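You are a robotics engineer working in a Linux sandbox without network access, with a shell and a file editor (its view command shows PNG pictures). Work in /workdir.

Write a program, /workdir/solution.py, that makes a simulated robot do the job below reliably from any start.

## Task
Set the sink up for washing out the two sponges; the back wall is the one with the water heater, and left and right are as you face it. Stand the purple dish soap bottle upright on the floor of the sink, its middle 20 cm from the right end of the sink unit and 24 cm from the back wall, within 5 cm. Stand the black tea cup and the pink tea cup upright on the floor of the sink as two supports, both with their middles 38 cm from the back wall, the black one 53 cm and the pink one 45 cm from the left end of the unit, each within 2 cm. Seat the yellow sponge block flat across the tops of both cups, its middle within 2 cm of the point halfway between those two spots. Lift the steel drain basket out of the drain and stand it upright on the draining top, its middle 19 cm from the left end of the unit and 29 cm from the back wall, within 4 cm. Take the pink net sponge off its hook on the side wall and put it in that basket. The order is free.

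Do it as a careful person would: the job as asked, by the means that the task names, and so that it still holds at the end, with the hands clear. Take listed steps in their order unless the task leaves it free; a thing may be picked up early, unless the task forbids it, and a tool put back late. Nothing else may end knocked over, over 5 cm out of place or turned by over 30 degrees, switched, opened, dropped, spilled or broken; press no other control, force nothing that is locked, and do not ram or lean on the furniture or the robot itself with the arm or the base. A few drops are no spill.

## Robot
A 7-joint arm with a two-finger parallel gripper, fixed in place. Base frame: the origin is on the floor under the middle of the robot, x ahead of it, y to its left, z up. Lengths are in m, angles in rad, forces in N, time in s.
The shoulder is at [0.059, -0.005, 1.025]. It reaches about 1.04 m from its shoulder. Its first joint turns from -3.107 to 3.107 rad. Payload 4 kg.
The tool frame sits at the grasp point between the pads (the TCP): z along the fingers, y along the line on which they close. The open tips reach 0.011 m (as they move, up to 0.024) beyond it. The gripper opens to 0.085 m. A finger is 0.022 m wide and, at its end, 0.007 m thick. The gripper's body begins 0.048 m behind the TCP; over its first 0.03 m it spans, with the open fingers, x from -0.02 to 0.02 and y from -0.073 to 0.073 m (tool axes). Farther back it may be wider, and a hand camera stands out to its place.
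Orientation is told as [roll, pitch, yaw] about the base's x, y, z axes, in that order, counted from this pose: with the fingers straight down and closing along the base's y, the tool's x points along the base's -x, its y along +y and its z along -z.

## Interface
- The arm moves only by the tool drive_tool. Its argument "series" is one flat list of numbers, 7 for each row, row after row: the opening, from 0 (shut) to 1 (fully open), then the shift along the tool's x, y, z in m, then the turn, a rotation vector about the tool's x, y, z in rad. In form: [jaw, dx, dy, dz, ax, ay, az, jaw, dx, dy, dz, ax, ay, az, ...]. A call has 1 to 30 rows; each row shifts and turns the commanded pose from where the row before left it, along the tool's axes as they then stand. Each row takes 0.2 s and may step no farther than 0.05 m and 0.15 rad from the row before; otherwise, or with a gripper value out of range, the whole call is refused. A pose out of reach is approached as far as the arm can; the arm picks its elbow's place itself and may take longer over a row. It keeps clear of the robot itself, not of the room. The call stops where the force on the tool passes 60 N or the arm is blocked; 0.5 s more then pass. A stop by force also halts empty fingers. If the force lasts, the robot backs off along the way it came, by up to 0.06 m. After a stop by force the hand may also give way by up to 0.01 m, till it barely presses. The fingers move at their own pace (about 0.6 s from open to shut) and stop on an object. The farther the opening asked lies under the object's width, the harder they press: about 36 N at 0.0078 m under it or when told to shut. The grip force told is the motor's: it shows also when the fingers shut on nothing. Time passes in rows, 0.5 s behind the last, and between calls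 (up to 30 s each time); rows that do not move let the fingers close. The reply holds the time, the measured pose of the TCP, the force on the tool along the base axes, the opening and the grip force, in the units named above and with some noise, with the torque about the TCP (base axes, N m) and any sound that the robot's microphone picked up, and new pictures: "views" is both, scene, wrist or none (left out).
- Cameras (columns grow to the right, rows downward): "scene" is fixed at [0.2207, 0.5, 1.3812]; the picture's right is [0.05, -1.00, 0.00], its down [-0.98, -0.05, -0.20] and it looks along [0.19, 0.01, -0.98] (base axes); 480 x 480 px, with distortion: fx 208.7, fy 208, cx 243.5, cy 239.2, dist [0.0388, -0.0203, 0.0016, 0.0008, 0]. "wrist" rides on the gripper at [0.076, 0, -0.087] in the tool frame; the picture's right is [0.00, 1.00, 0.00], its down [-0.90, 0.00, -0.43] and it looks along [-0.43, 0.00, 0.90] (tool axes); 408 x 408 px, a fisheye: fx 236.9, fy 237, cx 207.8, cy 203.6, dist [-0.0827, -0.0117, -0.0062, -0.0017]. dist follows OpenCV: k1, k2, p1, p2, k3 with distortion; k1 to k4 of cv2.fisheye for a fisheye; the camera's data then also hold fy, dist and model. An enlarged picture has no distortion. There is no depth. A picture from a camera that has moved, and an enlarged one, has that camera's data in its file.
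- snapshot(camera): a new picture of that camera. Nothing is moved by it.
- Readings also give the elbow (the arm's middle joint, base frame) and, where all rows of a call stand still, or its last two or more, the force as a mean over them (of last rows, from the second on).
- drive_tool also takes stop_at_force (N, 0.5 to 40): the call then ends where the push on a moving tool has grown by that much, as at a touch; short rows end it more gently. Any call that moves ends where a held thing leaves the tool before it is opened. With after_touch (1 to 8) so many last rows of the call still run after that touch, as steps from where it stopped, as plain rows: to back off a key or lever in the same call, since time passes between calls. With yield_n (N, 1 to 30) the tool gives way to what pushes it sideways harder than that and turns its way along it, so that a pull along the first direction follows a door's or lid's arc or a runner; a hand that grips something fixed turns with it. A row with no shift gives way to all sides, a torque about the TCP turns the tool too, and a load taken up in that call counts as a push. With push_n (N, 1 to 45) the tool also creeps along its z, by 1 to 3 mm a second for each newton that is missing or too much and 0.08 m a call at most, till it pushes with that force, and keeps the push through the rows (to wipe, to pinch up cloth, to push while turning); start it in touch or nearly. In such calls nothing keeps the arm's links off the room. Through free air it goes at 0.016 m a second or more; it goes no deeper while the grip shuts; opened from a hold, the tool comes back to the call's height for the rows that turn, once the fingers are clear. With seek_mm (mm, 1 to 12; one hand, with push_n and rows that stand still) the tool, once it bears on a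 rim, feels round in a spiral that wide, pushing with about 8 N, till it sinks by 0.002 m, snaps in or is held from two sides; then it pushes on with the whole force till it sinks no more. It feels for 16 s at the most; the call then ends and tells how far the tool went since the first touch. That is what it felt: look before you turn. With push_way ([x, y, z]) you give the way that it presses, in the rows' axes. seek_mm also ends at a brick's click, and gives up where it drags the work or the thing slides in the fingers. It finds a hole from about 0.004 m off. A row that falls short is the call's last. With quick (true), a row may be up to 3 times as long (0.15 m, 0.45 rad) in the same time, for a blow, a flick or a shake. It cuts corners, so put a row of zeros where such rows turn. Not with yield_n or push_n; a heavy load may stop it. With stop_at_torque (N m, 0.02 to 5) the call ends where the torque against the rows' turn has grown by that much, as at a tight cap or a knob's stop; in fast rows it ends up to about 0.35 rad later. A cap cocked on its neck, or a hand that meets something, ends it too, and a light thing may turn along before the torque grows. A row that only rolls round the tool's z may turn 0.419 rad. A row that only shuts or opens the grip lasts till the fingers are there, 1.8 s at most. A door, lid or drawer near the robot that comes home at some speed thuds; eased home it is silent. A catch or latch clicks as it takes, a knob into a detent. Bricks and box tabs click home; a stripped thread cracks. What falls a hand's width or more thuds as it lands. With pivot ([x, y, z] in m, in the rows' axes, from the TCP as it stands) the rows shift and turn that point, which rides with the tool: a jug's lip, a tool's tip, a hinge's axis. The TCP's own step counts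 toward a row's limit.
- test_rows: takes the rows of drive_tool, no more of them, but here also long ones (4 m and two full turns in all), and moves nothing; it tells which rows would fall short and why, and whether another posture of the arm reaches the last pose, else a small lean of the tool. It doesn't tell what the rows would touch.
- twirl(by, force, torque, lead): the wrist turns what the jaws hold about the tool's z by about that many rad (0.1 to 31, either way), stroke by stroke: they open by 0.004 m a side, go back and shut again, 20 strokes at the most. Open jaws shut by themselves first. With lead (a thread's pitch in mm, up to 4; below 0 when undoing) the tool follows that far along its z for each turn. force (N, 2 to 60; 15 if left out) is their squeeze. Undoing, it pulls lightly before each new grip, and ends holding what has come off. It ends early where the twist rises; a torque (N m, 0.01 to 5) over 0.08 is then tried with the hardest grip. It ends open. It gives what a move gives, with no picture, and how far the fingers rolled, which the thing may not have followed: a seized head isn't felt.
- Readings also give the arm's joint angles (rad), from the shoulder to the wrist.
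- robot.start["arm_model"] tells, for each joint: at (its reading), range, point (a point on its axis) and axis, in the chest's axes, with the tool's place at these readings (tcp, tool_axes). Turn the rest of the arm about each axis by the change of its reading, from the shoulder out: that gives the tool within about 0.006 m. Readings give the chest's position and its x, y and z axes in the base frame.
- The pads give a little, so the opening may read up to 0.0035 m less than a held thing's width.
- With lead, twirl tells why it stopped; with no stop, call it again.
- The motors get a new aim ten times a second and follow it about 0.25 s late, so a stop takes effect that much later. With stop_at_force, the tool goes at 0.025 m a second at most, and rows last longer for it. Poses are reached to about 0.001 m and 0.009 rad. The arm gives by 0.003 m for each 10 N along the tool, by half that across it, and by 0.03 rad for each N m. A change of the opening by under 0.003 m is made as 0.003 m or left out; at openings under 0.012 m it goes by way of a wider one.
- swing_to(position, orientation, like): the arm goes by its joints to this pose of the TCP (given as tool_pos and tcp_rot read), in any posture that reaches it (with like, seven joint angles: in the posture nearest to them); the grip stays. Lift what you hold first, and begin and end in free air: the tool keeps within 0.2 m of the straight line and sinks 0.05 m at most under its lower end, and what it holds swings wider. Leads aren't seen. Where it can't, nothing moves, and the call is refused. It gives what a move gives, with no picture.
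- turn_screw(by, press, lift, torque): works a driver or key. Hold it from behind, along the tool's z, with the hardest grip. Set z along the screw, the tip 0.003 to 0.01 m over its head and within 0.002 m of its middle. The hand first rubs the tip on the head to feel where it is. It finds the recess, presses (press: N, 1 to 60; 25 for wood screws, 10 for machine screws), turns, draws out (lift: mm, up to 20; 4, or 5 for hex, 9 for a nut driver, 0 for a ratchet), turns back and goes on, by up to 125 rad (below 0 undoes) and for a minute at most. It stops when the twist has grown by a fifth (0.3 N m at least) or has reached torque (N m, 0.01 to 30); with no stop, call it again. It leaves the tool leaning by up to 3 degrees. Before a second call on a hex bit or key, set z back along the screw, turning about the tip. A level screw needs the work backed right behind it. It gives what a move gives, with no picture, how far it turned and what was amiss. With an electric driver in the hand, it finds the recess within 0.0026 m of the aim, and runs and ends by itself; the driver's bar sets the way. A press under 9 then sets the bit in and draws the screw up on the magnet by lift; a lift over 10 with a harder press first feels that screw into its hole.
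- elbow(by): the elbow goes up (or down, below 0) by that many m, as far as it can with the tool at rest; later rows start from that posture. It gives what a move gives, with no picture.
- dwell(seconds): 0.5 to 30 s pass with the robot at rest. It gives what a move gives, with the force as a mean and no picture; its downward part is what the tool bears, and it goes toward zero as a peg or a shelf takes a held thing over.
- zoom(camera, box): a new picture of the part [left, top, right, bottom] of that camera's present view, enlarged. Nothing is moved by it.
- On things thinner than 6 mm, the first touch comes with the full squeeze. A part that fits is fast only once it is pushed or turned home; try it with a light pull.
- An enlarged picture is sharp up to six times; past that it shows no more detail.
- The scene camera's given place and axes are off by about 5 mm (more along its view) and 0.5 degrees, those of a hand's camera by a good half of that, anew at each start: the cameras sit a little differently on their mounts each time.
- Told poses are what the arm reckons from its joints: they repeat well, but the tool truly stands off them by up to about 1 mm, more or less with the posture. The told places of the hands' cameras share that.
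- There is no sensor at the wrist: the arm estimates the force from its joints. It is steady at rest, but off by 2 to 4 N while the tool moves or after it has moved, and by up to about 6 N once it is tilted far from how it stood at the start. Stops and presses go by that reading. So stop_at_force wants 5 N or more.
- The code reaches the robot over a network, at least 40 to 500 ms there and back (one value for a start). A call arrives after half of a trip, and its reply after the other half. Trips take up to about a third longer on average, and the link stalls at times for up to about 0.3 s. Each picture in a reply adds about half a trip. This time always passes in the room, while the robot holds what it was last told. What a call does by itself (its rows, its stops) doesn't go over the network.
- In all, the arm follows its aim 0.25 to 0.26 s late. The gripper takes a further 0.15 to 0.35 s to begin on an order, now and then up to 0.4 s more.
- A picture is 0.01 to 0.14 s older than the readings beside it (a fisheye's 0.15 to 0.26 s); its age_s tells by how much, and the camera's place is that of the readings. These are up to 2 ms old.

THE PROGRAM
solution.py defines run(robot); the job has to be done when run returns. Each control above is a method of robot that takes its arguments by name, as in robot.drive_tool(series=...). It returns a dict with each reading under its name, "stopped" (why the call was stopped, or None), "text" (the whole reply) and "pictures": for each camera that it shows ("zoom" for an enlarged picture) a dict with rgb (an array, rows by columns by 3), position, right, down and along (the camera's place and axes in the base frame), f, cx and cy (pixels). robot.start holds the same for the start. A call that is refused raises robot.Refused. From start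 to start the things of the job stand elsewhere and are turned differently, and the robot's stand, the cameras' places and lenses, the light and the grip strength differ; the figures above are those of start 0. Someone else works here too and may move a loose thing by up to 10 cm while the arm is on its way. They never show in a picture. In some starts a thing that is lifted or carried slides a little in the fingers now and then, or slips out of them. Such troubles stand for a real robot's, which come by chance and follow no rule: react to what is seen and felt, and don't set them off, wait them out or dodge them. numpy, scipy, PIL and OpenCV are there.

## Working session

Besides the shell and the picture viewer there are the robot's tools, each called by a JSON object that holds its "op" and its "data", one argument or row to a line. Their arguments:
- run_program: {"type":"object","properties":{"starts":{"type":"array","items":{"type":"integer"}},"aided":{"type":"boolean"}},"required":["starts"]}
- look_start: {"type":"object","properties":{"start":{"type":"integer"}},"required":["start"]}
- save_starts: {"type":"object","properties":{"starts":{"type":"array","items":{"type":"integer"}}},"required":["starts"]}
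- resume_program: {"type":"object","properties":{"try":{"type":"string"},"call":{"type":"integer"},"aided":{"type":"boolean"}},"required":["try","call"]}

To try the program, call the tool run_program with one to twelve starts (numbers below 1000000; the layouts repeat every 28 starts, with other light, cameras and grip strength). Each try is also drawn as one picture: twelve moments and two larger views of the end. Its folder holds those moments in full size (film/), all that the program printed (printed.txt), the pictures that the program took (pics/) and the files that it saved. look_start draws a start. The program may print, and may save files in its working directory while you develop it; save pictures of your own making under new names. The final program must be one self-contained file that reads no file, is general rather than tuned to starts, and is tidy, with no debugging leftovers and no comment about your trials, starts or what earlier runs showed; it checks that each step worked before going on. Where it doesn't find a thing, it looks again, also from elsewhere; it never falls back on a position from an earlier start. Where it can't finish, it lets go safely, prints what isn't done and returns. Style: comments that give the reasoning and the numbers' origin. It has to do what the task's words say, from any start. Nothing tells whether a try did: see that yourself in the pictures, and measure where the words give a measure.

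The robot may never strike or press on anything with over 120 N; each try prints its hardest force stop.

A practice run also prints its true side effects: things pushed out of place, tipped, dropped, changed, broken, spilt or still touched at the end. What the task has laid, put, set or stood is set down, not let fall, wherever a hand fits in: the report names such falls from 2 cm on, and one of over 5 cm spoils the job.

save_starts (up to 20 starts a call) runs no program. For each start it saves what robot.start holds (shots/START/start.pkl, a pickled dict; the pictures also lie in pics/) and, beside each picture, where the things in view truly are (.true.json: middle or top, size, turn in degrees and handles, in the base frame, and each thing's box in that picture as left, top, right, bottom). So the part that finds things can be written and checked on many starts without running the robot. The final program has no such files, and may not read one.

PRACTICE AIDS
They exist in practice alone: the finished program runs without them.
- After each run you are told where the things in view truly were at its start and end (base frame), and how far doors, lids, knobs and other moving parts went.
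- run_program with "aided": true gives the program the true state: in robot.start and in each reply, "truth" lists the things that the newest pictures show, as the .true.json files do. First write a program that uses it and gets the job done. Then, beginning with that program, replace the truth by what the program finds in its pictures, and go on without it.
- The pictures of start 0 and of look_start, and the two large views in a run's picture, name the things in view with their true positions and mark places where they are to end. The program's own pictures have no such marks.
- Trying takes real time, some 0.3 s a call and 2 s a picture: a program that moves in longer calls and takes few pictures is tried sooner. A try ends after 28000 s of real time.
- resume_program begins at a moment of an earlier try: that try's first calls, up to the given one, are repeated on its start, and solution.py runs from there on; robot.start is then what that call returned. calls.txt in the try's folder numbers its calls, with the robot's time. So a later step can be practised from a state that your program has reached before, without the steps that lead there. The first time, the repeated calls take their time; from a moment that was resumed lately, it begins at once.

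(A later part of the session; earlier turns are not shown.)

```bash
cd /workdir && grep -n "" runs/015_start17/out.txt | grep -v "drive_tool\|held truth" | cut -c1-150 | head -150 | tail -140
```

```text
13:   at yellow sponge [ 0.118 -0.08   0.64 ] 0.0 tilt 0 scores [0.19] [0.72 0.15] err [-1.  3. -0.] -1
15:  #7 look 2 survey:
16:   at soap bottle [-0.505 -0.043  0.8  ] 170.0 tilt 0 scores [0.76] [] err [-3.  3. -0.] -1
17:   at pink cup [-0.353 -0.085  0.8  ] 9.0 tilt 0 scores [0.79] [0.79 0.18 0.18] err [ 5. -0. -0.] 0
18:   at black cup [-0.53  -0.119  0.8  ] -10.0 tilt 0 scores [0.6] [0.6  0.22 0.17] err [ 0.  2. -0.] 0
19:   unseen drain basket scores [0.31] [0.33 0.27 0.26] 
22:  #10 elbow t=32 [ 0.16  -0.101  1.22   4.586 59.875  0.382] gap 0.0851 0.2 F [ 3.6 -1.7  0.7] q [ 0.5  0.3 -0.5  1.4  1.2  1.5 -1.7] 
23:  #11 look 3 survey:
24:   unseen pink cup scores [0.] [0.3  0.28 0.18] 
25:   at net sponge [ 0.326 -0.078  1.097] 0.0 tilt 0 scores [0.7] [] err [ 5. -2.  3.] -6
26:   at yellow sponge [ 0.118 -0.08   0.64 ] 0.0 tilt 0 scores [0.5] [0.26 0.1 ] err [-1.  3. -0.] -1
27:move soap bottle
28:pick soap bottle
30:      ARM NEAR 0.042 elbow [-0.26 -0.32  1.34] wrist [-0.55 -0.3   1.23]
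31:  #13 elbow t=42 [-0.516 -0.108  0.994 80.292 39.993 -0.334] gap 0.0851 0.0 F [1.5 0.6 0.3] q [ 1.7  0.6 -0.3  1.4  1.   1.1 -1.7] 
32:      ARM NEAR 0.042 elbow [-0.28 -0.4   1.37] wrist [-0.55 -0.3   1.23]
33:close_in soap bottle
34:  #14 look 4 close_in:soap bottle
35:   at soap bottle [-0.5   -0.042  0.8  ] 174.0 tilt 0 scores [0.72] [0.71] err [ 2.  4. -0.] 3
36:   at pink cup [-0.353 -0.085  0.8  ] 9.0 tilt 0 scores [0.61] [0.61 0.38 0.28] err [ 5. -0. -0.] 0
37:   at black cup [-0.53  -0.119  0.8  ] -10.0 tilt 0 scores [0.7] [0.7  0.36 0.2 ] err [ 0.  2. -0.] 0
39:  #16 look 5 close_in:soap bottle
40:   at soap bottle [-0.501 -0.042  0.8  ] 170.0 tilt 0 scores [0.64] [0.64 0.64] err [ 1.  4. -0.] -1
41:   at pink cup [-0.353 -0.085  0.8  ] 9.0 tilt 0 scores [0.63] [0.63 0.35 0.35] err [ 5. -0. -0.] 0
42:   at black cup [-0.53  -0.119  0.8  ] -10.0 tilt 0 scores [0.52] [0.52 0.22 0.18] err [ 0.  2. -0.] 0
44:      ARM NEAR 0.058 elbow [-0.3  -0.36  1.34] wrist [-0.54 -0.25  1.16]
45:  #18 look 6 close_in:soap bottle
46:   at soap bottle [-0.499 -0.041  0.8  ] 175.0 tilt 0 scores [0.45] [0.18 0.14] err [ 3.  5. -0.] 4
47:   at pink cup [-0.353 -0.085  0.8  ] 9.0 tilt 0 scores [0.61] [0.61 0.26 0.26] err [ 5. -0. -0.] 0
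48:   at black cup [-0.53  -0.119  0.8  ] -10.0 tilt 0 scores [0.46] [0.2  0.19 0.19] err [ 0.  2. -0.] 0
50:      ARM NEAR 0.057 elbow [-0.3  -0.36  1.34] wrist [-0.54 -0.25  1.16]
51:  #20 look 7 pick:soap bottle
52:lift soap bottle
54:      ARM NEAR 0.058 elbow [-0.29 -0.37  1.35] wrist [-0.54 -0.25  1.2 ]
55:  #22 look 8 lift:soap bottle
57:   slide [-0. -0.  0.]
58:carry soap bottle
60:  #24 elbow t=62 [-0.161 -0.006  0.931 94.614 30.429  1.606] gap 0.058 37.5 F [ 0.9 -0.9 -2.1] q [ 0.6  0.4 -0.4  1.9  0.6  0.3 -0.5] 
62:  #26 elbow t=72 [  0.156   0.061   0.805 100.034  40.108   0.524] gap 0.058 37.8 F [ 0.9 -1.4 -1.2] q [ 0.1  0.9 -0.1  1.6 -1.3  0.4  2. ] 
63:  #27 look 9 carry:soap bottle
65:   slide [ 0. -0. -0.]
66:set_down soap bottle
69:let_go soap bottle
72:  #32 look 10 move:soap bottle
73:   at soap bottle [0.155 0.068 0.64 ] -170.0 tilt 0 scores [0.71] [0.71] err [ 1.  3. -0.] -0
74:move pink cup
75:pick pink cup
77:close_in pink cup
78:  #34 look 11 close_in:pink cup
79:   at pink cup [-0.359 -0.082  0.8  ] 9.0 tilt 0 scores [0.78] [0.78 0.28 0.27] err [-1.  2. -0.] 0
80:   at black cup [-0.53  -0.119  0.8  ] -10.0 tilt 0 scores [0.52] [0.53 0.31 0.19] err [ 0.  2. -0.] 0
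82:  #36 look 12 close_in:pink cup
83:   at pink cup [-0.36  -0.082  0.8  ] 9.0 tilt 0 scores [0.72] [0.71 0.27 0.25] err [-1.  3. -0.] 0
84:   at black cup [-0.53  -0.119  0.8  ] -10.0 tilt 0 scores [0.5] [0.5  0.2  0.16] err [ 0.  2. -0.] 0
86:  #38 look 13 close_in:pink cup
87:   at pink cup [-0.36  -0.082  0.8  ] 9.0 tilt 0 scores [0.59] [0.33 0.29 0.27] err [-1.  3. -0.] 0
88:   at black cup [-0.53  -0.119  0.8  ] -10.0 tilt 0 scores [0.38] [0.37 0.29 0.26] err [ 0.  2. -0.] 0
90:  #40 look 14 pick:pink cup
91:lift pink cup
93:  #42 look 15 lift:pink cup
95:   slide [ 0. -0. -0.]
96:carry pink cup
98:  #44 look 16 carry:pink cup
100:   slide [0. 0. 0.]
101:set_down pink cup
104:let_go pink cup
107:  #49 look 17 move:pink cup
108:   at pink cup [-0.186 -0.07   0.64 ] 15.0 tilt 0 scores [0.76] [0.76 0.17 0.04] err [-2.  2. -0.] 0
109:move black cup
110:pick black cup
112:close_in black cup
113:  #51 look 18 close_in:black cup
114:   at black cup [-0.532 -0.118  0.8  ] -10.0 tilt 0 scores [0.81] [0.81 0.24 0.18] err [-2.  4. -0.] 0
116:  #53 look 19 close_in:black cup
117:   at black cup [-0.532 -0.117  0.8  ] -10.0 tilt 0 scores [0.82] [0.82 0.26 0.09] err [-2.  4. -0.] 0
119:  #55 look 20 close_in:black cup
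120:   at black cup [-0.532 -0.118  0.8  ] -10.0 tilt 0 scores [0.69] [0.69 0.21 0.18] err [-2.  4. -0.] 0
122:  #57 look 21 pick:black cup
123:lift black cup
125:  #59 look 22 lift:black cup
127:   slide [0. 0. 0.]
128:carry black cup
130:  #61 look 23 carry:black cup
133:   slide [0. 0. 0.]
134:set_down black cup
138:let_go black cup
141:  #67 look 24 move:black cup
142:   at black cup [-0.104 -0.07   0.64 ] -15.0 tilt 0 scores [0.74] [0.74 0.18 0.13] err [-2.  3. -0.] 0
143:move drain basket
144:pick drain basket
146:close_in drain basket
147:  #69 look 25 close_in:drain basket
148:   at drain basket [0.004 0.046 0.549] 19.0 tilt 0 scores [0.58] [0.58 0.2  0.16] err [ 7.  2. -0.] -2
149:   at soap bottle [0.155 0.068 0.64 ] -170.0 tilt 0 scores [0.42] [] err [ 1.  3. -0.] -0
150:   at yellow sponge [ 0.118 -0.08   0.64 ] 0.0 tilt 0 scores [0.54] [0.28] err [-1.  3. -0.] -1
152:  #71 look 26 close_in:drain basket
153:   at drain basket [0.003 0.044 0.549] 22.0 tilt 0 scores [0.65] [0.67 0.13] err [ 6.  1. -0.] 1
155:  #73 look 27 close_in:drain basket
156:   at drain basket [-0.002  0.043  0.549] 23.0 tilt 0 scores [0.54] [0.58] err [ 1. -1. -0.] 2
158:  #75 look 28 pick:drain basket
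159:lift drain basket
161:  #77 look 29 lift:drain basket
163:   slide [1. 1. 0.]
164:carry drain basket
166:  #79 elbow t=191 [-0.441  0.019  0.923 58.436  0.    20.798] gap 0.0036 33.6 F [-0.8 -1.3  0.4] q [ 1.4  0.7  0.3  1.3 -0.5  0.9 -0.7] 
167:  #80 look 30 carry:drain basket
169:   slide [0. 0. 0.]
170:set_down drain basket
173:let_go drain basket
176:  #85 look 31 move:drain basket
177:   at drain basket [-0.442  0.021  0.8  ] 59.0 tilt 0 scores [0.76] [0.76 0.48 0.34] err [ 3.  3. -0.] 2
178:move net sponge
179:pick net sponge
181:  #87 elbow t=212 [ 0.244 -0.075  1.236  0.335 59.702 -0.174] gap 0.0851 0.1 F [ 2.3 -0.1  0.3] q [ 1.   0.5  0.6  1.2  0.7  1.2 -1.4] 
182:close_in net sponge
183:  #88 look 32 close_in:net sponge
184:   at net sponge [ 0.326 -0.078  1.093] 0.0 tilt 0 scores [0.65] [0.65] err [ 5. -1. -1.] -6
186:  #90 look 33 close_in:net sponge
187:   at net sponge [ 0.326 -0.078  1.094] 0.0 tilt 0 scores [0.64] [0.64] err [ 5. -2.  0.] -6
189:  #92 look 34 close_in:net sponge
190:   at net sponge [ 0.326 -0.078  1.092] 0.0 tilt 0 scores [0.6] [0.6] err [ 5. -2. -2.] -6
192:  #94 look 35 pick:net sponge
193:lift net sponge
198:  #99 look 36 lift:net sponge
200:   slide [ 0.  0. -1.]
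201:carry net sponge
202:check_supports net sponge
204:  #101 elbow t=238 [ 0.043 -0.12   1.13  74.542 55.812 -1.137] gap 0.0405 7.2 F [ 1.5 -0.5  2.9] q [ 1.2 -0.3  0.6  2.2  0.9  0.2 -0.8] 
206:      ARM NEAR 0.012 elbow [ 0.29 -0.53  1.16] wrist [ 0.07 -0.31  1.2 ]
207:  #103 look 37 check_supports:net sponge
209:   slide [ 2. -2. -0.]
210:>>>> net sponge: stopped in row 19: the arm was blocked (upper arm on something outside); the commanded pose is now the measured one
211:put_aside net sponge
213:      ARM NEAR 0.012 elbow [ 0.29 -0.53  1.16] wrist [ 0.07 -0.31  1.2 ]
214:  #105 look 38 put_aside:net sponge
216:   slide [ 2. -2. -0.]
218:      ARM NEAR 0.012 elbow [ 0.29 -0.53  1.16] wrist [ 0.07 -0.31  1.2 ]
219:let_go net sponge
221:      ARM NEAR 0.012 elbow [ 0.29 -0.53  1.16] wrist [ 0.07 -0.31  1.2 ]
223:      ARM NEAR 0.016 elbow [ 0.29 -0.53  1.18] wrist [ 0.06 -0.31  1.21]
```

```bash
cd /workdir && grep -n "" runs/015_start17/out.txt | sed -n '/lift net/,/no room/p' | cut -c1-190
```

```text
193:lift net sponge
194:  #95 drive_tool t=224 [ 0.322 -0.078  1.194 -0.026 60.275 -0.069] gap 0.0405 7.0 F [ 4.3 -0.7  0.3] q [ 0.8  0.5  0.7  1.3  0.7  1.  -1.4] 
195:  #96 drive_tool t=225 [ 0.314 -0.079  1.199 -0.026 60.275 -0.069] gap 0.0405 7.0 F [3.4 0.2 0.3] q [ 0.9  0.5  0.7  1.3  0.7  1.  -1.4] 
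196:  #97 drive_tool t=227 [ 0.303 -0.079  1.204 -0.427 60.275 -0.069] gap 0.0405 7.3 F [2.6 0.8 0.6] q [ 0.9  0.5  0.7  1.3  0.7  1.1 -1.4] 
197:  #98 drive_tool t=230 [ 0.272 -0.08   1.204 -0.055 60.275  0.138] gap 0.0405 7.0 F [ 3.2 -0.9 -0.3] q [ 1.   0.5  0.7  1.3  0.8  1.1 -1.4] 
198:  #99 look 36 lift:net sponge
199:      held truth: centre-tcp [ 0.004  -0.0009 -0.0271] tilt 3 yaw -39.0 [1.102, 1.252]
200:   slide [ 0.  0. -1.]
201:carry net sponge
202:check_supports net sponge
203:  #100 drive_tool t=236 [ 0.043 -0.12   1.13  74.307 55.293 -0.804] gap 0.0405 6.6 F [ 2.3 -0.8  2.8] q [ 1.4 -0.3  0.7  2.2  1.   0.3 -0.9] 
204:  #101 elbow t=238 [ 0.043 -0.12   1.13  74.542 55.812 -1.137] gap 0.0405 7.2 F [ 1.5 -0.5  2.9] q [ 1.2 -0.3  0.6  2.2  0.9  0.2 -0.8] 
205:  #102 drive_tool t=246 [ -0.142  -0.147   1.041 142.48   59.989  -0.069] gap 0.0405 6.7 F [-0.6  0.8  1.6] q [ 2.4 -1.2  1.2  2.2  0.9  0.6  0.2] stopped in row 19: the arm was blocked 
206:      ARM NEAR 0.012 elbow [ 0.29 -0.53  1.16] wrist [ 0.07 -0.31  1.2 ]
207:  #103 look 37 check_supports:net sponge
208:      held truth: centre-tcp [-0.0017  0.0014 -0.0293] tilt 2 yaw 105.0 [0.938, 1.087]
209:   slide [ 2. -2. -0.]
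210:>>>> net sponge: stopped in row 19: the arm was blocked (upper arm on something outside); the commanded pose is now the measured one
211:put_aside net sponge
212:  #104 drive_tool t=248 [ -0.141  -0.146   1.041 142.317  59.989   0.   ] gap 0.0405 7.1 F [-0.2  0.9  1.6] q [ 2.4 -1.2  1.2  2.2  0.9  0.6  0.2] stopped in row 2: the arm was blocked (
213:      ARM NEAR 0.012 elbow [ 0.29 -0.53  1.16] wrist [ 0.07 -0.31  1.2 ]
214:  #105 look 38 put_aside:net sponge
215:      held truth: centre-tcp [-0.0019  0.0012 -0.0294] tilt 2 yaw 104.0 [0.938, 1.087]
216:   slide [ 2. -2. -0.]
217:  #106 drive_tool t=250 [ -0.141  -0.146   1.041 142.317  59.989   0.   ] gap 0.0405 6.4 F [-0.1  0.7  1.7] q [ 2.4 -1.2  1.2  2.2  0.9  0.6  0.2] stopped in row 2: the arm was blocked (
218:      ARM NEAR 0.012 elbow [ 0.29 -0.53  1.16] wrist [ 0.07 -0.31  1.2 ]
219:let_go net sponge
220:  #107 drive_tool t=251 [ -0.14   -0.145   1.041 142.268  59.989   0.069] gap 0.0785 0.1 F [-0.2  0.4  2.3] q [ 2.4 -1.2  1.2  2.2  0.9  0.6  0.2] stopped in row 1: the arm was blocked (
221:      ARM NEAR 0.012 elbow [ 0.29 -0.53  1.16] wrist [ 0.07 -0.31  1.2 ]
222:  #108 drive_tool t=254 [ -0.152  -0.155   1.048 143.766  59.475  -0.596] gap 0.0851 0.4 F [0.  0.9 3.4] q [ 2.4 -1.2  1.2  2.2  0.9  0.6  0.2] stopped in row 3: the arm was blocked (upp
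223:      ARM NEAR 0.016 elbow [ 0.29 -0.53  1.18] wrist [ 0.06 -0.31  1.21]
224:search net sponge
225:  #109 drive_tool t=260 [-0.213 -0.215  1.033 45.247 29.794 -0.   ] gap 0.0851 0.1 F [2.3 0.7 1.5] q [ 1.5  0.1 -0.   2.   0.6  1.2 -1.8] 
226:  #110 look 39 search:net sponge
227:   unseen net sponge scores [0.19] [0.4  0.31] 
228:  #111 drive_tool t=266 [ -0.071  -0.216   1.034 134.666  30.08   -0.104] gap 0.0851 0.0 F [1.5 1.4 0.6] q [ 2.1 -0.8  1.1  2.1  0.5  1.   0.4] 
229:  #112 elbow t=269 [ -0.071  -0.216   1.034 134.651  30.023  -0.156] gap 0.0851 0.1 F [ 2.4 -0.9  1. ] q [ 1.4 -0.1  1.1  2.1 -0.5  1.   1.5] 
230:  #113 look 40 search:net sponge
231:   unseen net sponge scores [0.23] [0.39 0.26] 
232:  #114 drive_tool t=273 [-0.05  -0.21   1.04  90.265 27.101 -0.106] gap 0.0851 0.0 F [ 0.8 -2.  -0.6] q [ 1.  -0.2  0.4  2.2  0.   0.7  0.2] 
233:  #115 look 41 search:net sponge
234:   unseen net sponge scores [0.25] [0.4  0.27] 
235:  #116 drive_tool t=277 [ -0.33   -0.12    1.07  139.998  29.679   0.104] gap 0.0851 0.0 F [0.7 0.4 1.2] q [ 1.2  0.1  0.2  1.8 -0.4  0.8  0.8] 
236:  #117 look 42 search:net sponge
237:   unseen net sponge scores [0.] [0.42 0.27] 
238:  #118 drive_tool t=282 [-0.084 -0.11   1.144 72.554 45.034  0.045] gap 0.0851 0.0 F [ 0.8 -0.4  2.6] q [ 0.9 -0.2 -0.   2.   0.6  0.7 -0.8] 
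239:  #119 drive_tool t=286 [ 0.16  -0.1    1.22   4.805 59.588  0.07 ] gap 0.0851 0.1 F [ 0.9 -0.3 -0.3] q [ 0.8  0.3  0.   1.4  1.   1.4 -1.7] 
240:  #120 look 43 search:net sponge
241:   unseen net sponge scores [0.] [] 
242:  #121 drive_tool t=294 [ -0.38   -0.18    1.04  134.956  29.794   0.104] gap 0.0851 0.0 F [ 0.2 -1.6  1.4] q [ 1.4  0.1  0.   1.9 -0.2  0.6  0.3] 
243:  #122 look 44 search:net sponge
244:   unseen net sponge scores [0.] [0.36 0.3 ] 
245:  #123 drive_tool t=299 [-0.48  -0.22   1.043 90.235 30.309 -0.   ] gap 0.0851 0.0 F [ 1.1 -1.1  2.5] q [ 1.5  0.3 -0.5  1.6  0.8  1.1 -1.5] 
246:  #124 elbow t=300 [-0.48  -0.22   1.043 90.35  30.309  0.   ] gap 0.0851 0.1 F [ 1.1 -1.   2.4] q [ 1.5  0.3 -0.5  1.6  0.8  1.1 -1.5] 
247:  #125 look 45 search:net sponge
248:   unseen net sponge scores [0.] [0.34 0.31] 
249:  #126 drive_tool t=304 [ -0.349  -0.      1.041 134.525  29.794   0.   ] gap 0.0851 0.1 F [ 2.3 -0.8  2.4] q [ 0.5  0.6 -1.   1.5  0.5  0.8  0.1] 
250:  #127 elbow t=306 [ -0.35   -0.      1.041 134.552  29.794  -0.104] gap 0.0851 0.0 F [ 1.  -0.7  1.3] q [ 0.7  0.5 -0.6  1.5  0.1  0.8  0.3] 
251:  #128 look 46 search:net sponge
252:   unseen net sponge scores [0.] [0.46] 
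253:  #129 drive_tool t=310 [-0.45  -0.04   1.043 90.01  30.023  0.208] gap 0.0851 0.0 F [ 2.5 -0.5  1.6] q [ 1.5  0.5 -0.1  1.4  0.5  1.  -1. ] 
254:  #130 look 47 search:net sponge
255:   unseen net sponge scores [0.] [0.36] 
256:  #131 drive_tool t=314 [-0.248 -0.1    0.883 45.171 29.794 -0.26 ] gap 0.0851 0.1 F [ 3.9 -0.3 -0.8] q [ 1.6  0.6  0.3  1.9  0.6  0.7 -1.8] 
257:  #132 look 48 search:net sponge
258:   unseen net sponge scores [0.06] [0.25] 
259:  #133 drive_tool t=318 [-0.199  0.     0.917 -0.153  9.97   0.397] gap 0.0851 0.0 F [ 3.2  0.  -1.1] q [ 1.2  0.7  0.2  1.2  0.   1.2 -1.8] 
260:  #134 look 49 search:net sponge
261:   unseen net sponge scores [0.44] [0.22] 
262:  #135 drive_tool t=322 [ 0.05  -0.099  0.883 45.274 30.023 -0.104] gap 0.0851 0.2 F [0.7 1.5 0.4] q [ 1.   0.4  0.4  2.1  0.7  0.2 -1.2] 
263:  #136 look 50 search:net sponge
264:   at net sponge [-0.08  -0.134  0.64 ] -166.0 tilt 0 scores [0.] [0.48] err [22.  3. 17.] 75 BIGERR
265:move black cup
266:pick black cup
267:  #137 drive_tool t=329 [ -0.137  -0.05    0.781 -30.211  25.325  -0.   ] gap 0.0851 0.1 F [ 1.6 -1.2 -1.4] q [ 1.3  1.   0.5  1.3 -0.1  1.2 -2.2] 
268:  #138 elbow t=330 [ -0.137  -0.05    0.781 -30.154  25.21   -0.   ] gap 0.0851 0.0 F [ 0.  -0.4 -1.8] q [ 1.2  1.   0.4  1.3  0.   1.2 -2.3] 
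269:close_in black cup
270:  #139 look 51 close_in:black cup
271:   at black cup [-0.1   -0.074  0.64 ] -15.0 tilt 0 scores [0.68] [0.68 0.29 0.29] err [ 2. -2. -0.] 0
272:   at pink cup [-0.186 -0.07   0.64 ] 15.0 tilt 0 scores [0.62] [0.62 0.06 0.05] err [-2.  2. -0.] 0
273:   at yellow sponge [ 0.118 -0.08   0.64 ] 0.0 tilt 0 scores [0.69] [0.69] err [-1.  3. -0.] -1
274:  #140 drive_tool t=334 [ -0.118  -0.064   0.74  -30.243  24.809   0.107] gap 0.0851 0.1 F [ 1.4 -1.1 -1.3] q [ 1.2  1.   0.4  1.4  0.   1.  -2.3] 
275:  #141 look 52 close_in:black cup
276:   at black cup [-0.1   -0.074  0.64 ] -15.0 tilt 0 scores [0.66] [0.66 0.22 0.21] err [ 3. -3. -0.] 0
277:   at pink cup [-0.186 -0.07   0.64 ] 15.0 tilt 0 scores [0.43] [0.15 0.09 0.06] err [-2.  2. -0.] 0
278:   unseen net sponge scores [0.28] [0.34] 
279:   at yellow sponge [ 0.118 -0.08   0.64 ] 0.0 tilt 0 scores [0.7] [0.7] err [-1.  3. -0.] -1
280:  #142 drive_tool t=337 [ -0.101  -0.073   0.699 -29.638  24.809  -0.   ] gap 0.0851 0.1 F [ 2.1 -2.5 -0.8] q [ 1.2  1.1  0.4  1.4  0.   0.9 -2.3] 
281:  #143 look 53 close_in:black cup
282:   at black cup [-0.1   -0.074  0.64 ] -15.0 tilt 0 scores [0.48] [0.2 0.2 0.2] err [ 3. -2. -0.] 0
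283:   at net sponge [-0.08  -0.134  0.64 ] -166.0 tilt 0 scores [0.42] [0.33] err [22.  3. 17.] 75 BIGERR
284:   at yellow sponge [ 0.118 -0.08   0.64 ] 0.0 tilt 0 scores [0.66] [0.66] err [-1.  3. -0.] -1
285:  #144 drive_tool t=341 [ -0.101  -0.073   0.7   -29.67   25.096   0.107] gap 0.0648 37.6 F [ 3.2 -2.3 -1.5] q [ 1.2  1.1  0.4  1.4  0.   0.9 -2.3] 
286:  #145 look 54 pick:black cup
287:lift black cup
288:  #146 drive_tool t=345 [ -0.101  -0.074   0.85  -29.753  25.096  -0.   ] gap 0.0648 37.5 F [ 2.  -1.  -2.9] q [ 1.2  0.8  0.4  1.4  0.1  1.2 -2.2] 
289:  #147 look 55 lift:black cup
290:      held truth: centre-tcp [-0.0018  0.0005 -0.021 ] tilt 0 yaw -50.0 [0.79, 0.868]
291:   slide [0. 0. 0.]
292:carry black cup
293:  #148 drive_tool t=351 [-0.142  0.059  0.739 30.497 24.809 -0.107] gap 0.0648 37.9 F [ 2.5 -1.1 -2.3] q [ 1.2  1.   0.2  1.4  0.4  0.7 -1.6] 
294:  #149 look 56 carry:black cup
295:      held truth: centre-tcp [-0.0018 -0.0005 -0.0203] tilt 0 yaw 10.0 [0.68, 0.758]
296:      held truth: centre-tcp [-0.0414 -0.1311 -0.0603] tilt 0 yaw -53.0 [0.64, 0.718]
297:   slide [0. 0. 0.]
298:set_down black cup
299:  #150 drive_tool t=353 [-0.143  0.06   0.739 30.032 25.325  0.107] gap 0.0648 37.1 F [ 3.5 -0.8 -2.3] q [ 1.2  1.   0.2  1.4  0.4  0.7 -1.6] 
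300:  #151 drive_tool t=358 [-0.142  0.061  0.7   30.414 25.21   0.268] gap 0.064 34.8 F [ 2.4 -1.  -0.4] q [ 1.2  1.1  0.2  1.4  0.4  0.6 -1.7] stopped in row 19: the force on the tool chan
301:let_go black cup
302:  #152 drive_tool t=360 [-0.142  0.06   0.7   30.414 25.21   0.268] gap 0.0851 0.1 F [ 2.5 -0.8 -0.8] q [ 1.2  1.1  0.2  1.4  0.4  0.6 -1.7] 
303:  #153 drive_tool t=362 [-0.175  0.04   0.782 30.414 25.21   0.268] gap 0.0851 0.0 F [ 2.6 -0.9 -0.8] q [ 1.2  0.9  0.2  1.4  0.4  0.7 -1.6] 
304:  #154 look 57 move:black cup
305:   at black cup [-0.141  0.061  0.64 ] 45.0 tilt 0 scores [0.76] [0.76 0.37 0.25] err [ 4.  2. -0.] 0
306:move net sponge
307:pick net sponge
308:  #155 drive_tool t=367 [ -0.088  -0.021   0.812 114.729  28.882   1.728] gap 0.0851 0.0 F [0.9 0.3 2.6] q [ 0.1  0.8 -0.7  2.   0.8  0.2 -0.1] 
309:  #156 elbow t=372 [ -0.088  -0.021   0.812 114.728  28.825   1.729] gap 0.0851 0.1 F [ 2.4 -0.6  2. ] q [ 0.3  0.7 -0.3  2.  -0.8  0.2  1.4] 
310:  #157 drive_tool t=376 [ -0.002  -0.115   0.779 193.707  59.99    0.416] gap 0.0851 0.0 F [ 1.5 -1.   1. ] q [-0.1  1.4 -0.7  1.1 -0.1  1.5  2.3] 
311:      ARM NEAR 0.047 elbow [ 0.22 -0.3   1.12] wrist [ 0.26 -0.05  0.93]
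312:  #158 elbow t=378 [ -0.001  -0.115   0.779 193.641  59.989   0.347] gap 0.0851 0.0 F [ 0.  -1.1  1.3] q [ 0.1  1.3 -0.2  1.1 -0.5  1.6  2.6] 
313:      ARM NEAR 0.047 elbow [ 0.16 -0.25  1.15] wrist [ 0.26 -0.05  0.93]
314:close_in net sponge
315:  #159 look 58 close_in:net sponge
316:   at net sponge [-0.087 -0.136  0.64 ] -173.0 tilt 0 scores [0.5] [0.28 0.26] err [14.  0. 15.] 3
317:   at pink cup [-0.186 -0.07   0.64 ] 15.0 tilt 0 scores [0.63] [0.63 0.2  0.15] err [-2.  2. -0.] 0
318:   at black cup [-0.141  0.061  0.64 ] 45.0 tilt 0 scores [0.43] [0.43 0.17 0.16] err [ 4.  2. -0.] 0
319:  #160 drive_tool t=381 [ -0.001  -0.115   0.779 193.65   60.047   0.415] gap 0.0851 0.0 F [ 0.1 -1.1  1.2] q [ 0.1  1.3 -0.2  1.1 -0.5  1.6  2.6] 
320:      ARM NEAR 0.047 elbow [ 0.16 -0.25  1.15] wrist [ 0.26 -0.05  0.93]
321:>>>> net sponge: no room for the hand
```

```bash
cd /workdir && wc -l src/*.py dev/*.py && cat src/a_head.py src/b_view.py
```

```text
   106 src/a_head.py
   243 src/b_view.py
   384 src/c_things.py
   243 src/d_arm.py
   361 src/e_job.py
     7 dev/build.py
    48 dev/data.py
    77 dev/lib.py
    37 dev/meas.py
    21 dev/meas2.py
    10 dev/mont.py
    93 dev/shim.py
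    19 dev/show.py
    23 dev/t_col.py
    16 dev/t_col2.py
    20 dev/t_crop.py
    32 dev/t_feat.py
    45 dev/t_find.py
    20 dev/t_hand.py
    18 dev/t_hold.py
    10 dev/t_hold2.py
    21 dev/t_ik.py
     7 dev/t_lift.py
    25 dev/t_prof.py
    32 dev/t_shape.py
    17 dev/t_sink.py
    16 dev/t_sink2.py
    13 dev/t_swing.py
    27 dev/tab.py
    25 dev/troubles.py
     4 dev/x1.py
  2020 total
"""Sets the sink up for washing out the two sponges.

The program first finds the sink unit in its pictures and from then on works in the unit's frame:
the origin is on the room's floor under the middle of the bowl, x runs to the right, y towards
the back wall and z up. Poses are 4 x 4 matrices. Lengths are in m and angles in degrees, except
where the robot wants rad.

Each thing is looked for, looked at again from close by and between the open fingers, gripped,
checked in the hand, carried low, set down by touch and looked at once more. Whatever is then
not as the task asks is taken up again.
"""
import copy

import cv2
import numpy as np
from numpy.linalg import inv
from scipy import ndimage, optimize
from scipy.spatial.transform import Rotation

# ------------------------------------------------------------------------------------------------
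# The sink unit and the task. The unit's dimensions were triangulated from hand-camera pictures.
# ------------------------------------------------------------------------------------------------
TOP_Z, FLOOR_Z = 0.80, 0.64                     # draining top and floor of the bowl
LEFT_END, RIGHT_END, BACK_WALL, FRONT_EDGE = -0.635, 0.354, 0.309, -0.243
BOWL_HALF, BOWL_CORNER = np.array([0.299, 0.203]), 0.108    # the rim, a rounded rectangle
DRAIN, DRAIN_RADIUS, FLANGE_RADIUS = np.array([0.002, 0.048]), 0.066, 0.085
DRAIN_SEAT_Z = 0.549                            # the basket's foot while it hangs in the drain

BOTTLE_SPOT = np.array([RIGHT_END - 0.20, BACK_WALL - 0.24, FLOOR_Z])
BLACK_SPOT = np.array([LEFT_END + 0.53, BACK_WALL - 0.38, FLOOR_Z])
PINK_SPOT = np.array([LEFT_END + 0.45, BACK_WALL - 0.38, FLOOR_Z])
BASKET_SPOT = np.array([LEFT_END + 0.19, BACK_WALL - 0.29, TOP_Z])


class Trouble(Exception):
    """A step did not work. The job goes on from what can then be seen."""


# ------------------------------------------------------------------------------------------------
# Geometry. Most of these work on whole arrays of points, angles or poses.
# ------------------------------------------------------------------------------------------------
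X, Y, UP = np.eye(3)


def norm(vectors):
    return np.linalg.norm(vectors, axis=-1)


def heading(degrees):
    """The level unit vector at that angle from x."""
    a = np.radians(degrees)
    return np.stack([np.cos(a), np.sin(a), np.zeros_like(a)], -1)


def bearing(vector):
    return np.degrees(np.arctan2(vector[..., 1], vector[..., 0]))


def wrapped(degrees):
    return (degrees + 180) % 360 - 180


def shift(vector):
    result = np.tile(np.eye(4), (*np.shape(vector)[:-1], 1, 1))
    result[..., :3, 3] = vector
    return result


def turn(axis, degrees=1.0):
    """The turn about axis by degrees times the axis's length."""
    vectors = np.radians(degrees)[..., None] * axis
    result = shift(0 * vectors)
    result[..., :3, :3] = Rotation.from_rotvec(vectors.reshape(-1, 3)).as_matrix().reshape(
        *vectors.shape, 3)
    return result


def turn_of(pose):
    """A pose's rotation vector, in degrees."""
    return Rotation.from_matrix(pose[..., :3, :3]).as_rotvec(degrees=True)


def placed(pose, points):
    """Points (n by 3) of a pose's own frame, in the frame that the pose is given in."""
    return points @ np.swapaxes(pose[..., :3, :3], -1, -2) + pose[..., None, :3, 3]


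def past_corner(a, b):
    """The signed distance from a convex edge, given those from the two faces that meet in it."""
    return np.hypot(np.maximum(a, 0), np.maximum(b, 0)) + np.minimum(np.maximum(a, b), 0)


def outside(points, half, corner):
    """How far the points lie outside a rounded rectangle about the origin, seen from above."""
    return past_corner(np.abs(points[..., 0]) - half[0] + corner,
                       np.abs(points[..., 1]) - half[1] + corner) - corner


def inside_bowl(points):
    return -outside(points, BOWL_HALF, BOWL_CORNER)


def ground_z(points):
    return np.where(inside_bowl(points) > 0, FLOOR_Z, TOP_Z)



# ------------------------------------------------------------------------------------------------
# Pictures
# ------------------------------------------------------------------------------------------------
class View:
    """A picture with its camera placed in a working frame (a pose in the base frame)."""

    def __init__(self, picture, frame, gap=None):
        """gap is the gripper's opening if the picture is the hand camera's, else None."""
        self.picture, self.gap = picture, gap
        self.position = (picture["position"] - frame[:3, 3]) @ frame[:3, :3]
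        self.axes = np.array([picture[k] for k in ("right", "down", "along")]) @ frame[:3, :3]
        self.focal = np.array([picture["f"], picture.get("fy", picture["f"])])
        self.centre = np.array([picture["cx"], picture["cy"]])
        self.fisheye = picture.get("model") == "fisheye"
        self.dist = np.array(picture.get("dist", np.zeros(5)), float)
        rgb = cv2.GaussianBlur(picture["rgb"].astype(np.float32), (0, 0), 0.7)
        self.clear = self._clear_pixels(rgb.shape[:2])
        clear = self.clear > 0
        # Logarithms make edges and colours independent of brightness; the 10 tames dark grain.
        self.log = np.log(rgb + 10)
        # Steel and tiles are grey and fill most of any picture, so the median is the colour cast.
        chroma = self.log[..., [0, 2]] - self.log[..., [1]]
        self.red, blue = np.moveaxis(chroma - np.median(chroma[clear], 0), -1, 0)
        self.light, self.edges = self.log.mean(-1), edges_of(self.log, clear)
        # The bottle's blue is 0.6, the block's -0.52 and the net's red 0.3. Their reflections in
        # the steel have less than half of that; the wooden floor is red too, but lacks blue.
        self.colours = {"purple": ramp(blue, 0.18, 0.4), "yellow": ramp(-blue, 0.2, 0.42),
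                        "pink": ramp(self.red, 0.1, 0.22) * (np.abs(blue - 0.07) < 0.17)}

    def _clear_pixels(self, shape):
        """1 where the picture shows the room well, 0 on the gripper and outside the lens's circle."""
        clear = np.ones(shape, np.float32)
        if self.fisheye:
            rows, cols = np.indices(shape)
            clear *= ramp(np.hypot(cols - self.centre[0], rows - self.centre[1]), 222, 175)
            # One half of the gripper's outline in this camera, with a margin for the camera's
            # mounting; the finger moves 1930 px for each metre that it closes.
            x = 1930 * self.gap / 2
            half = [(0, 334), (x - 32, 334), (x - 10, 280), (x - 10, 226), (x + 26, 226),
                    (x + 56, 274), (205, 274), (205, 408), (0, 408)]
            for side in (-1, 1):
                outline = [(self.centre[0] + side * max(a, 0), b) for a, b in half]
                cv2.fillPoly(clear, [np.int32(outline)], 0)
        return clear

    def project(self, points):
        """Pixels (column, row) of points; far off the picture for those outside the lens's field."""
        x, y, z = np.moveaxis((points - self.position) @ self.axes.T, -1, 0)
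        r = np.hypot(x, y) + 1e-9
        angle, k = np.arctan2(r, z), self.dist
        if self.fisheye:
            t = np.minimum(angle, 1.25)
            scale = t * np.polyval([*k[::-1], 1], t * t) / r
            flat = np.stack([x * scale, y * scale], -1)
        else:
            s = np.tan(np.minimum(angle, 1.05))
            a, b = x * s / r, y * s / r
            scale = np.polyval([k[4], k[1], k[0], 1], s * s)
            flat = np.stack([a * scale + 2 * k[2] * a * b + k[3] * (s * s + 2 * a * a),
                             b * scale + 2 * k[3] * a * b + k[2] * (s * s + 2 * b * b)], -1)
        return flat * self.focal + self.centre

    def sample(self, image, points):
        """The image's values where the points show; 0 off the picture."""
        return looked_up(image, self.project(points))

    def sees(self, points, pixels):
        """1 for points that are in the clear part of the picture and not behind the bowl's rim."""
        sight = points - self.position
        level = self.position + sight * (TOP_Z - self.position[2]) / np.minimum(sight[..., 2:], -1e-6)
        hidden = (points[..., 2] < min(TOP_Z, self.position[2]) - 0.02) & (inside_bowl(level) < 0)
        return looked_up(self.clear, pixels) * (~hidden | (self.position[2] < TOP_Z))

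    def contrast(self, image, here, there):
        """A cue: by how much, up to 1, the image is higher here than there, and which are seen."""
        a, b = self.project(here), self.project(there)
        seen = self.sees(here, a) * looked_up(self.clear, b)
        return np.clip(looked_up(image, a) - looked_up(image, b), -1, 1) * seen, seen

    def trace(self, points, tangents):
        """A cue: how well, up to 1, an edge runs along a curve at its points, and which are seen."""
        pixels = self.project(points)
        way = (self.project(points + 0.001 * tangents) - pixels) @ [1, 1j]
        seen = self.sees(points, pixels)
        found = looked_up(self.edges.real, pixels) + 1j * looked_up(self.edges.imag, pixels)
        return -(found * np.exp(-2j * np.angle(way))).real * seen, seen

    def outline(self, points, offsets):
        """The outlines of convex bodies (..., n, 3) as seen from here, widened by each of the
        offsets: points in space (..., offset, 48, 3), and the outline's direction at them."""
        middle = points.mean(-2, keepdims=True)
        sight = middle - self.position
        distance = norm(sight)[..., None]
        across = np.cross(sight, self.axes[0])
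        axes = np.concatenate([across, np.cross(sight, across), sight], -2)
        axes /= norm(axes)[..., None]
        local = (points - self.position) @ np.swapaxes(axes, -1, -2)
        flat = local[..., :2] * distance / np.maximum(local[..., 2:], 0.01)
        # In each direction the outline is where the first of the body's tangents is met.
        normals, rays = (heading(np.arange(n) * 360 / n)[:, :2] for n in (96, 48))
        slant = np.maximum(rays @ normals.T, 1e-3)
        lengths = (flat @ normals.T).max(-2)[..., None, :] / slant
        outward = normals[lengths.argmin(-1)]
        rim = (lengths.min(-1)[..., None] * rays)[..., None, :, :]
        rim = rim + np.reshape(offsets, (-1, 1, 1)) * outward[..., None, :, :]
        return (middle[..., None, :, :] + rim @ axes[..., None, :2, :],
                (outward[..., ::-1] * [-1, 1]) @ axes[..., :2, :])

    def without(self, things):
        """This view with what those things cover left out."""
        view = copy.copy(self)
        view.clear = self.clear.copy()
        for thing in things:
            if (thing.middle - self.position) @ self.axes[2] > 0.03:
                cv2.fillPoly(view.clear, [np.int32(self.project(c)) for c in thing.cover(self)], 0)
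        return view


def ramp(values, low, high):
    return np.clip((values - low) / (high - low), 0, 1)


def looked_up(image, pixels):
    rows = pixels.reshape(-1, *pixels.shape[-2:]).astype(np.float32)
    values = [cv2.remap(np.asarray(image, np.float32), rows[i:i + 30000], None, cv2.INTER_LINEAR)
              for i in range(0, len(rows), 30000)]      # OpenCV takes no more rows at once
    return np.concatenate(values).reshape(*pixels.shape[:-1], *image.shape[2:])


def plane_grid(middle, half, step):
    """A level grid of points around middle: rows run along y, columns along x."""
    nx, ny = np.round(np.broadcast_to(half, 2) / step).astype(int)
    x, y = np.meshgrid(np.arange(-nx, nx + 1) * step, np.arange(-ny, ny + 1) * step)
    return np.stack([x, y, 0 * x], -1) + middle


def edges_of(log_image, seen):
    """An image's edges as complex numbers with twice the angle of their normal.

    So light-to-dark and dark-to-light count alike: on steel either may show. The size saturates
    at 1, so that one highlight cannot outvote a whole faint outline.
    """
    gy, gx = np.gradient(log_image, axis=(0, 1))
    power = (gx * gx + gy * gy).mean(-1)
    faint = 2 * np.median(power[seen]) + 1e-4 if seen.any() else 1
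    return ((gx + 1j * gy) ** 2).mean(-1) / (power + faint) * seen


def edges_on_grid(view, grid):
    """The edges of the picture as laid onto a level grid, and where the grid is in view."""
    seen = ndimage.binary_erosion(view.sample(view.clear > 0, grid) > 0.99, iterations=2)
    return edges_of(cv2.GaussianBlur(view.sample(view.log, grid), (0, 0), 0.9), seen), 1.0 * seen


def circle(radius, middle=(0, 0), count=72):
    """Points on a circle and the angles of its normals there."""
    angles = np.arange(count) * 360 / count
    return heading(angles)[:, :2] * radius + middle, angles


def outline_votes(edges, outline, step):
    """For each grid point, the mean agreement of the edges with the outline laid there."""
    points, normals = outline
    reach = int(np.abs(points).max() / step) + 2
    kernel = np.zeros((2 * reach + 1,) * 2, complex)
    cells = tuple(np.round(points[:, ::-1] / step).astype(int).T + reach)
    np.add.at(kernel, cells, np.exp(2j * np.radians(normals)) / len(points))
    return sum(cv2.filter2D(np.float32(part(edges)), -1, np.float32(part(kernel)),
                            borderType=cv2.BORDER_CONSTANT) for part in (np.real, np.imag))


def climb(score, steps, halvings=4):
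    """Pattern search from 0 for the numbers with the highest score, which takes rows of them."""
    count = len(steps)
    pairs = [np.eye(count)[i] + s * np.eye(count)[j] for i in range(count) for j in range(i) for s in (-1, 1)]
    moves = np.array([*np.eye(count), *pairs]) * steps
    moves, best = np.vstack([np.zeros(count), moves, -moves]), np.zeros(count)
    for _ in range(halvings + 1):
        for _ in range(12):
            values = score(best + moves)
            best = best + moves[values.argmax()]
            if values.argmax() == 0:
                break
        moves = moves / 2
    return best, values.max()


# ------------------------------------------------------------------------------------------------
# Finding the sink unit
# ------------------------------------------------------------------------------------------------
def sink_outlines(yaw):
    """Outlines of the unit turned by yaw: the bowl's rim with the front edge, and the drain."""
    straight = BOWL_HALF - BOWL_CORNER
    arcs, normals = circle(BOWL_CORNER, count=68)
    points, normals = [arcs + np.sign(arcs) * straight], [normals]
    along, across = (np.arange(-h, h, 0.01) for h in straight)
    for y, xs in ((BOWL_HALF[1], along), (-BOWL_HALF[1], along),
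                  (FRONT_EDGE, np.arange(LEFT_END, RIGHT_END, 0.015))):
        points.append(np.column_stack([xs, 0 * xs + y]))
        normals.append(0 * xs + 90)
    for x in (BOWL_HALF[0], -BOWL_HALF[0]):
        points.append(np.column_stack([0 * across + x, across]))
        normals.append(0 * across)
    spin = turn(UP, yaw)[:2, :2]
    return [(p @ spin.T, n + yaw) for p, n in ((np.vstack(points), np.hstack(normals)),
                                               circle(FLANGE_RADIUS, DRAIN))]


# Each outline's level and weight: the rim is the longer one, the drain tells front from back.
SINK_LEVELS, SINK_WEIGHTS = (TOP_Z, FLOOR_Z), (0.7, 0.3)


def guess_sink(views):
    """The unit's pose, to a centimetre or two, from views in the base frame."""
    step = 0.008
    grids = [plane_grid(UP * z, 1.3, step) for z in SINK_LEVELS]    # the arm's reach and more
    edges = [sum(edges_on_grid(view, grid)[0] for view in views) for grid in grids]
    guesses = []
    for yaw in range(0, 360, 2):
        votes = sum(w * outline_votes(e, o, step) for w, e, o in zip(SINK_WEIGHTS, edges, sink_outlines(yaw)))
        votes[grids[0] @ heading(yaw + 90) < -FRONT_EDGE] = 0       # the robot stands in front of it
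        cell = np.unravel_index(votes.argmax(), votes.shape)
        guesses.append((votes[cell], shift(grids[0][cell] * [1, 1, 0]) @ turn(UP, yaw)))
    return max(guesses, key=lambda guess: guess[0])[1]


def fit_sink(view):
    """The unit's pose in a view's frame that is nearly the unit's, and how well it fits (0 to 1)."""
    def poses(rows):
        return shift(rows * [1, 1, 0]) @ turn(UP, rows[..., 2])

    def score(rows):
        total, frames = 0, poses(rows)
        for weight, z, (points, normals) in zip(SINK_WEIGHTS, SINK_LEVELS, sink_outlines(0)):
            points = placed(frames, np.column_stack([points, np.full(len(points), z)]))
            total += weight * view.trace(points, heading(normals + 90 + rows[:, 2:]))[0].mean(1)
        return total

    rows = (plane_grid(np.zeros(3), 0.021, 0.003) + np.arange(-4, 5).reshape(-1, 1, 1, 1) * UP).reshape(-1, 3)
    start = rows[score(rows).argmax()]
    change, value = climb(lambda changes: score(start + changes), [0.002, 0.002, 0.5], 2)
    return poses(start + change), value
```

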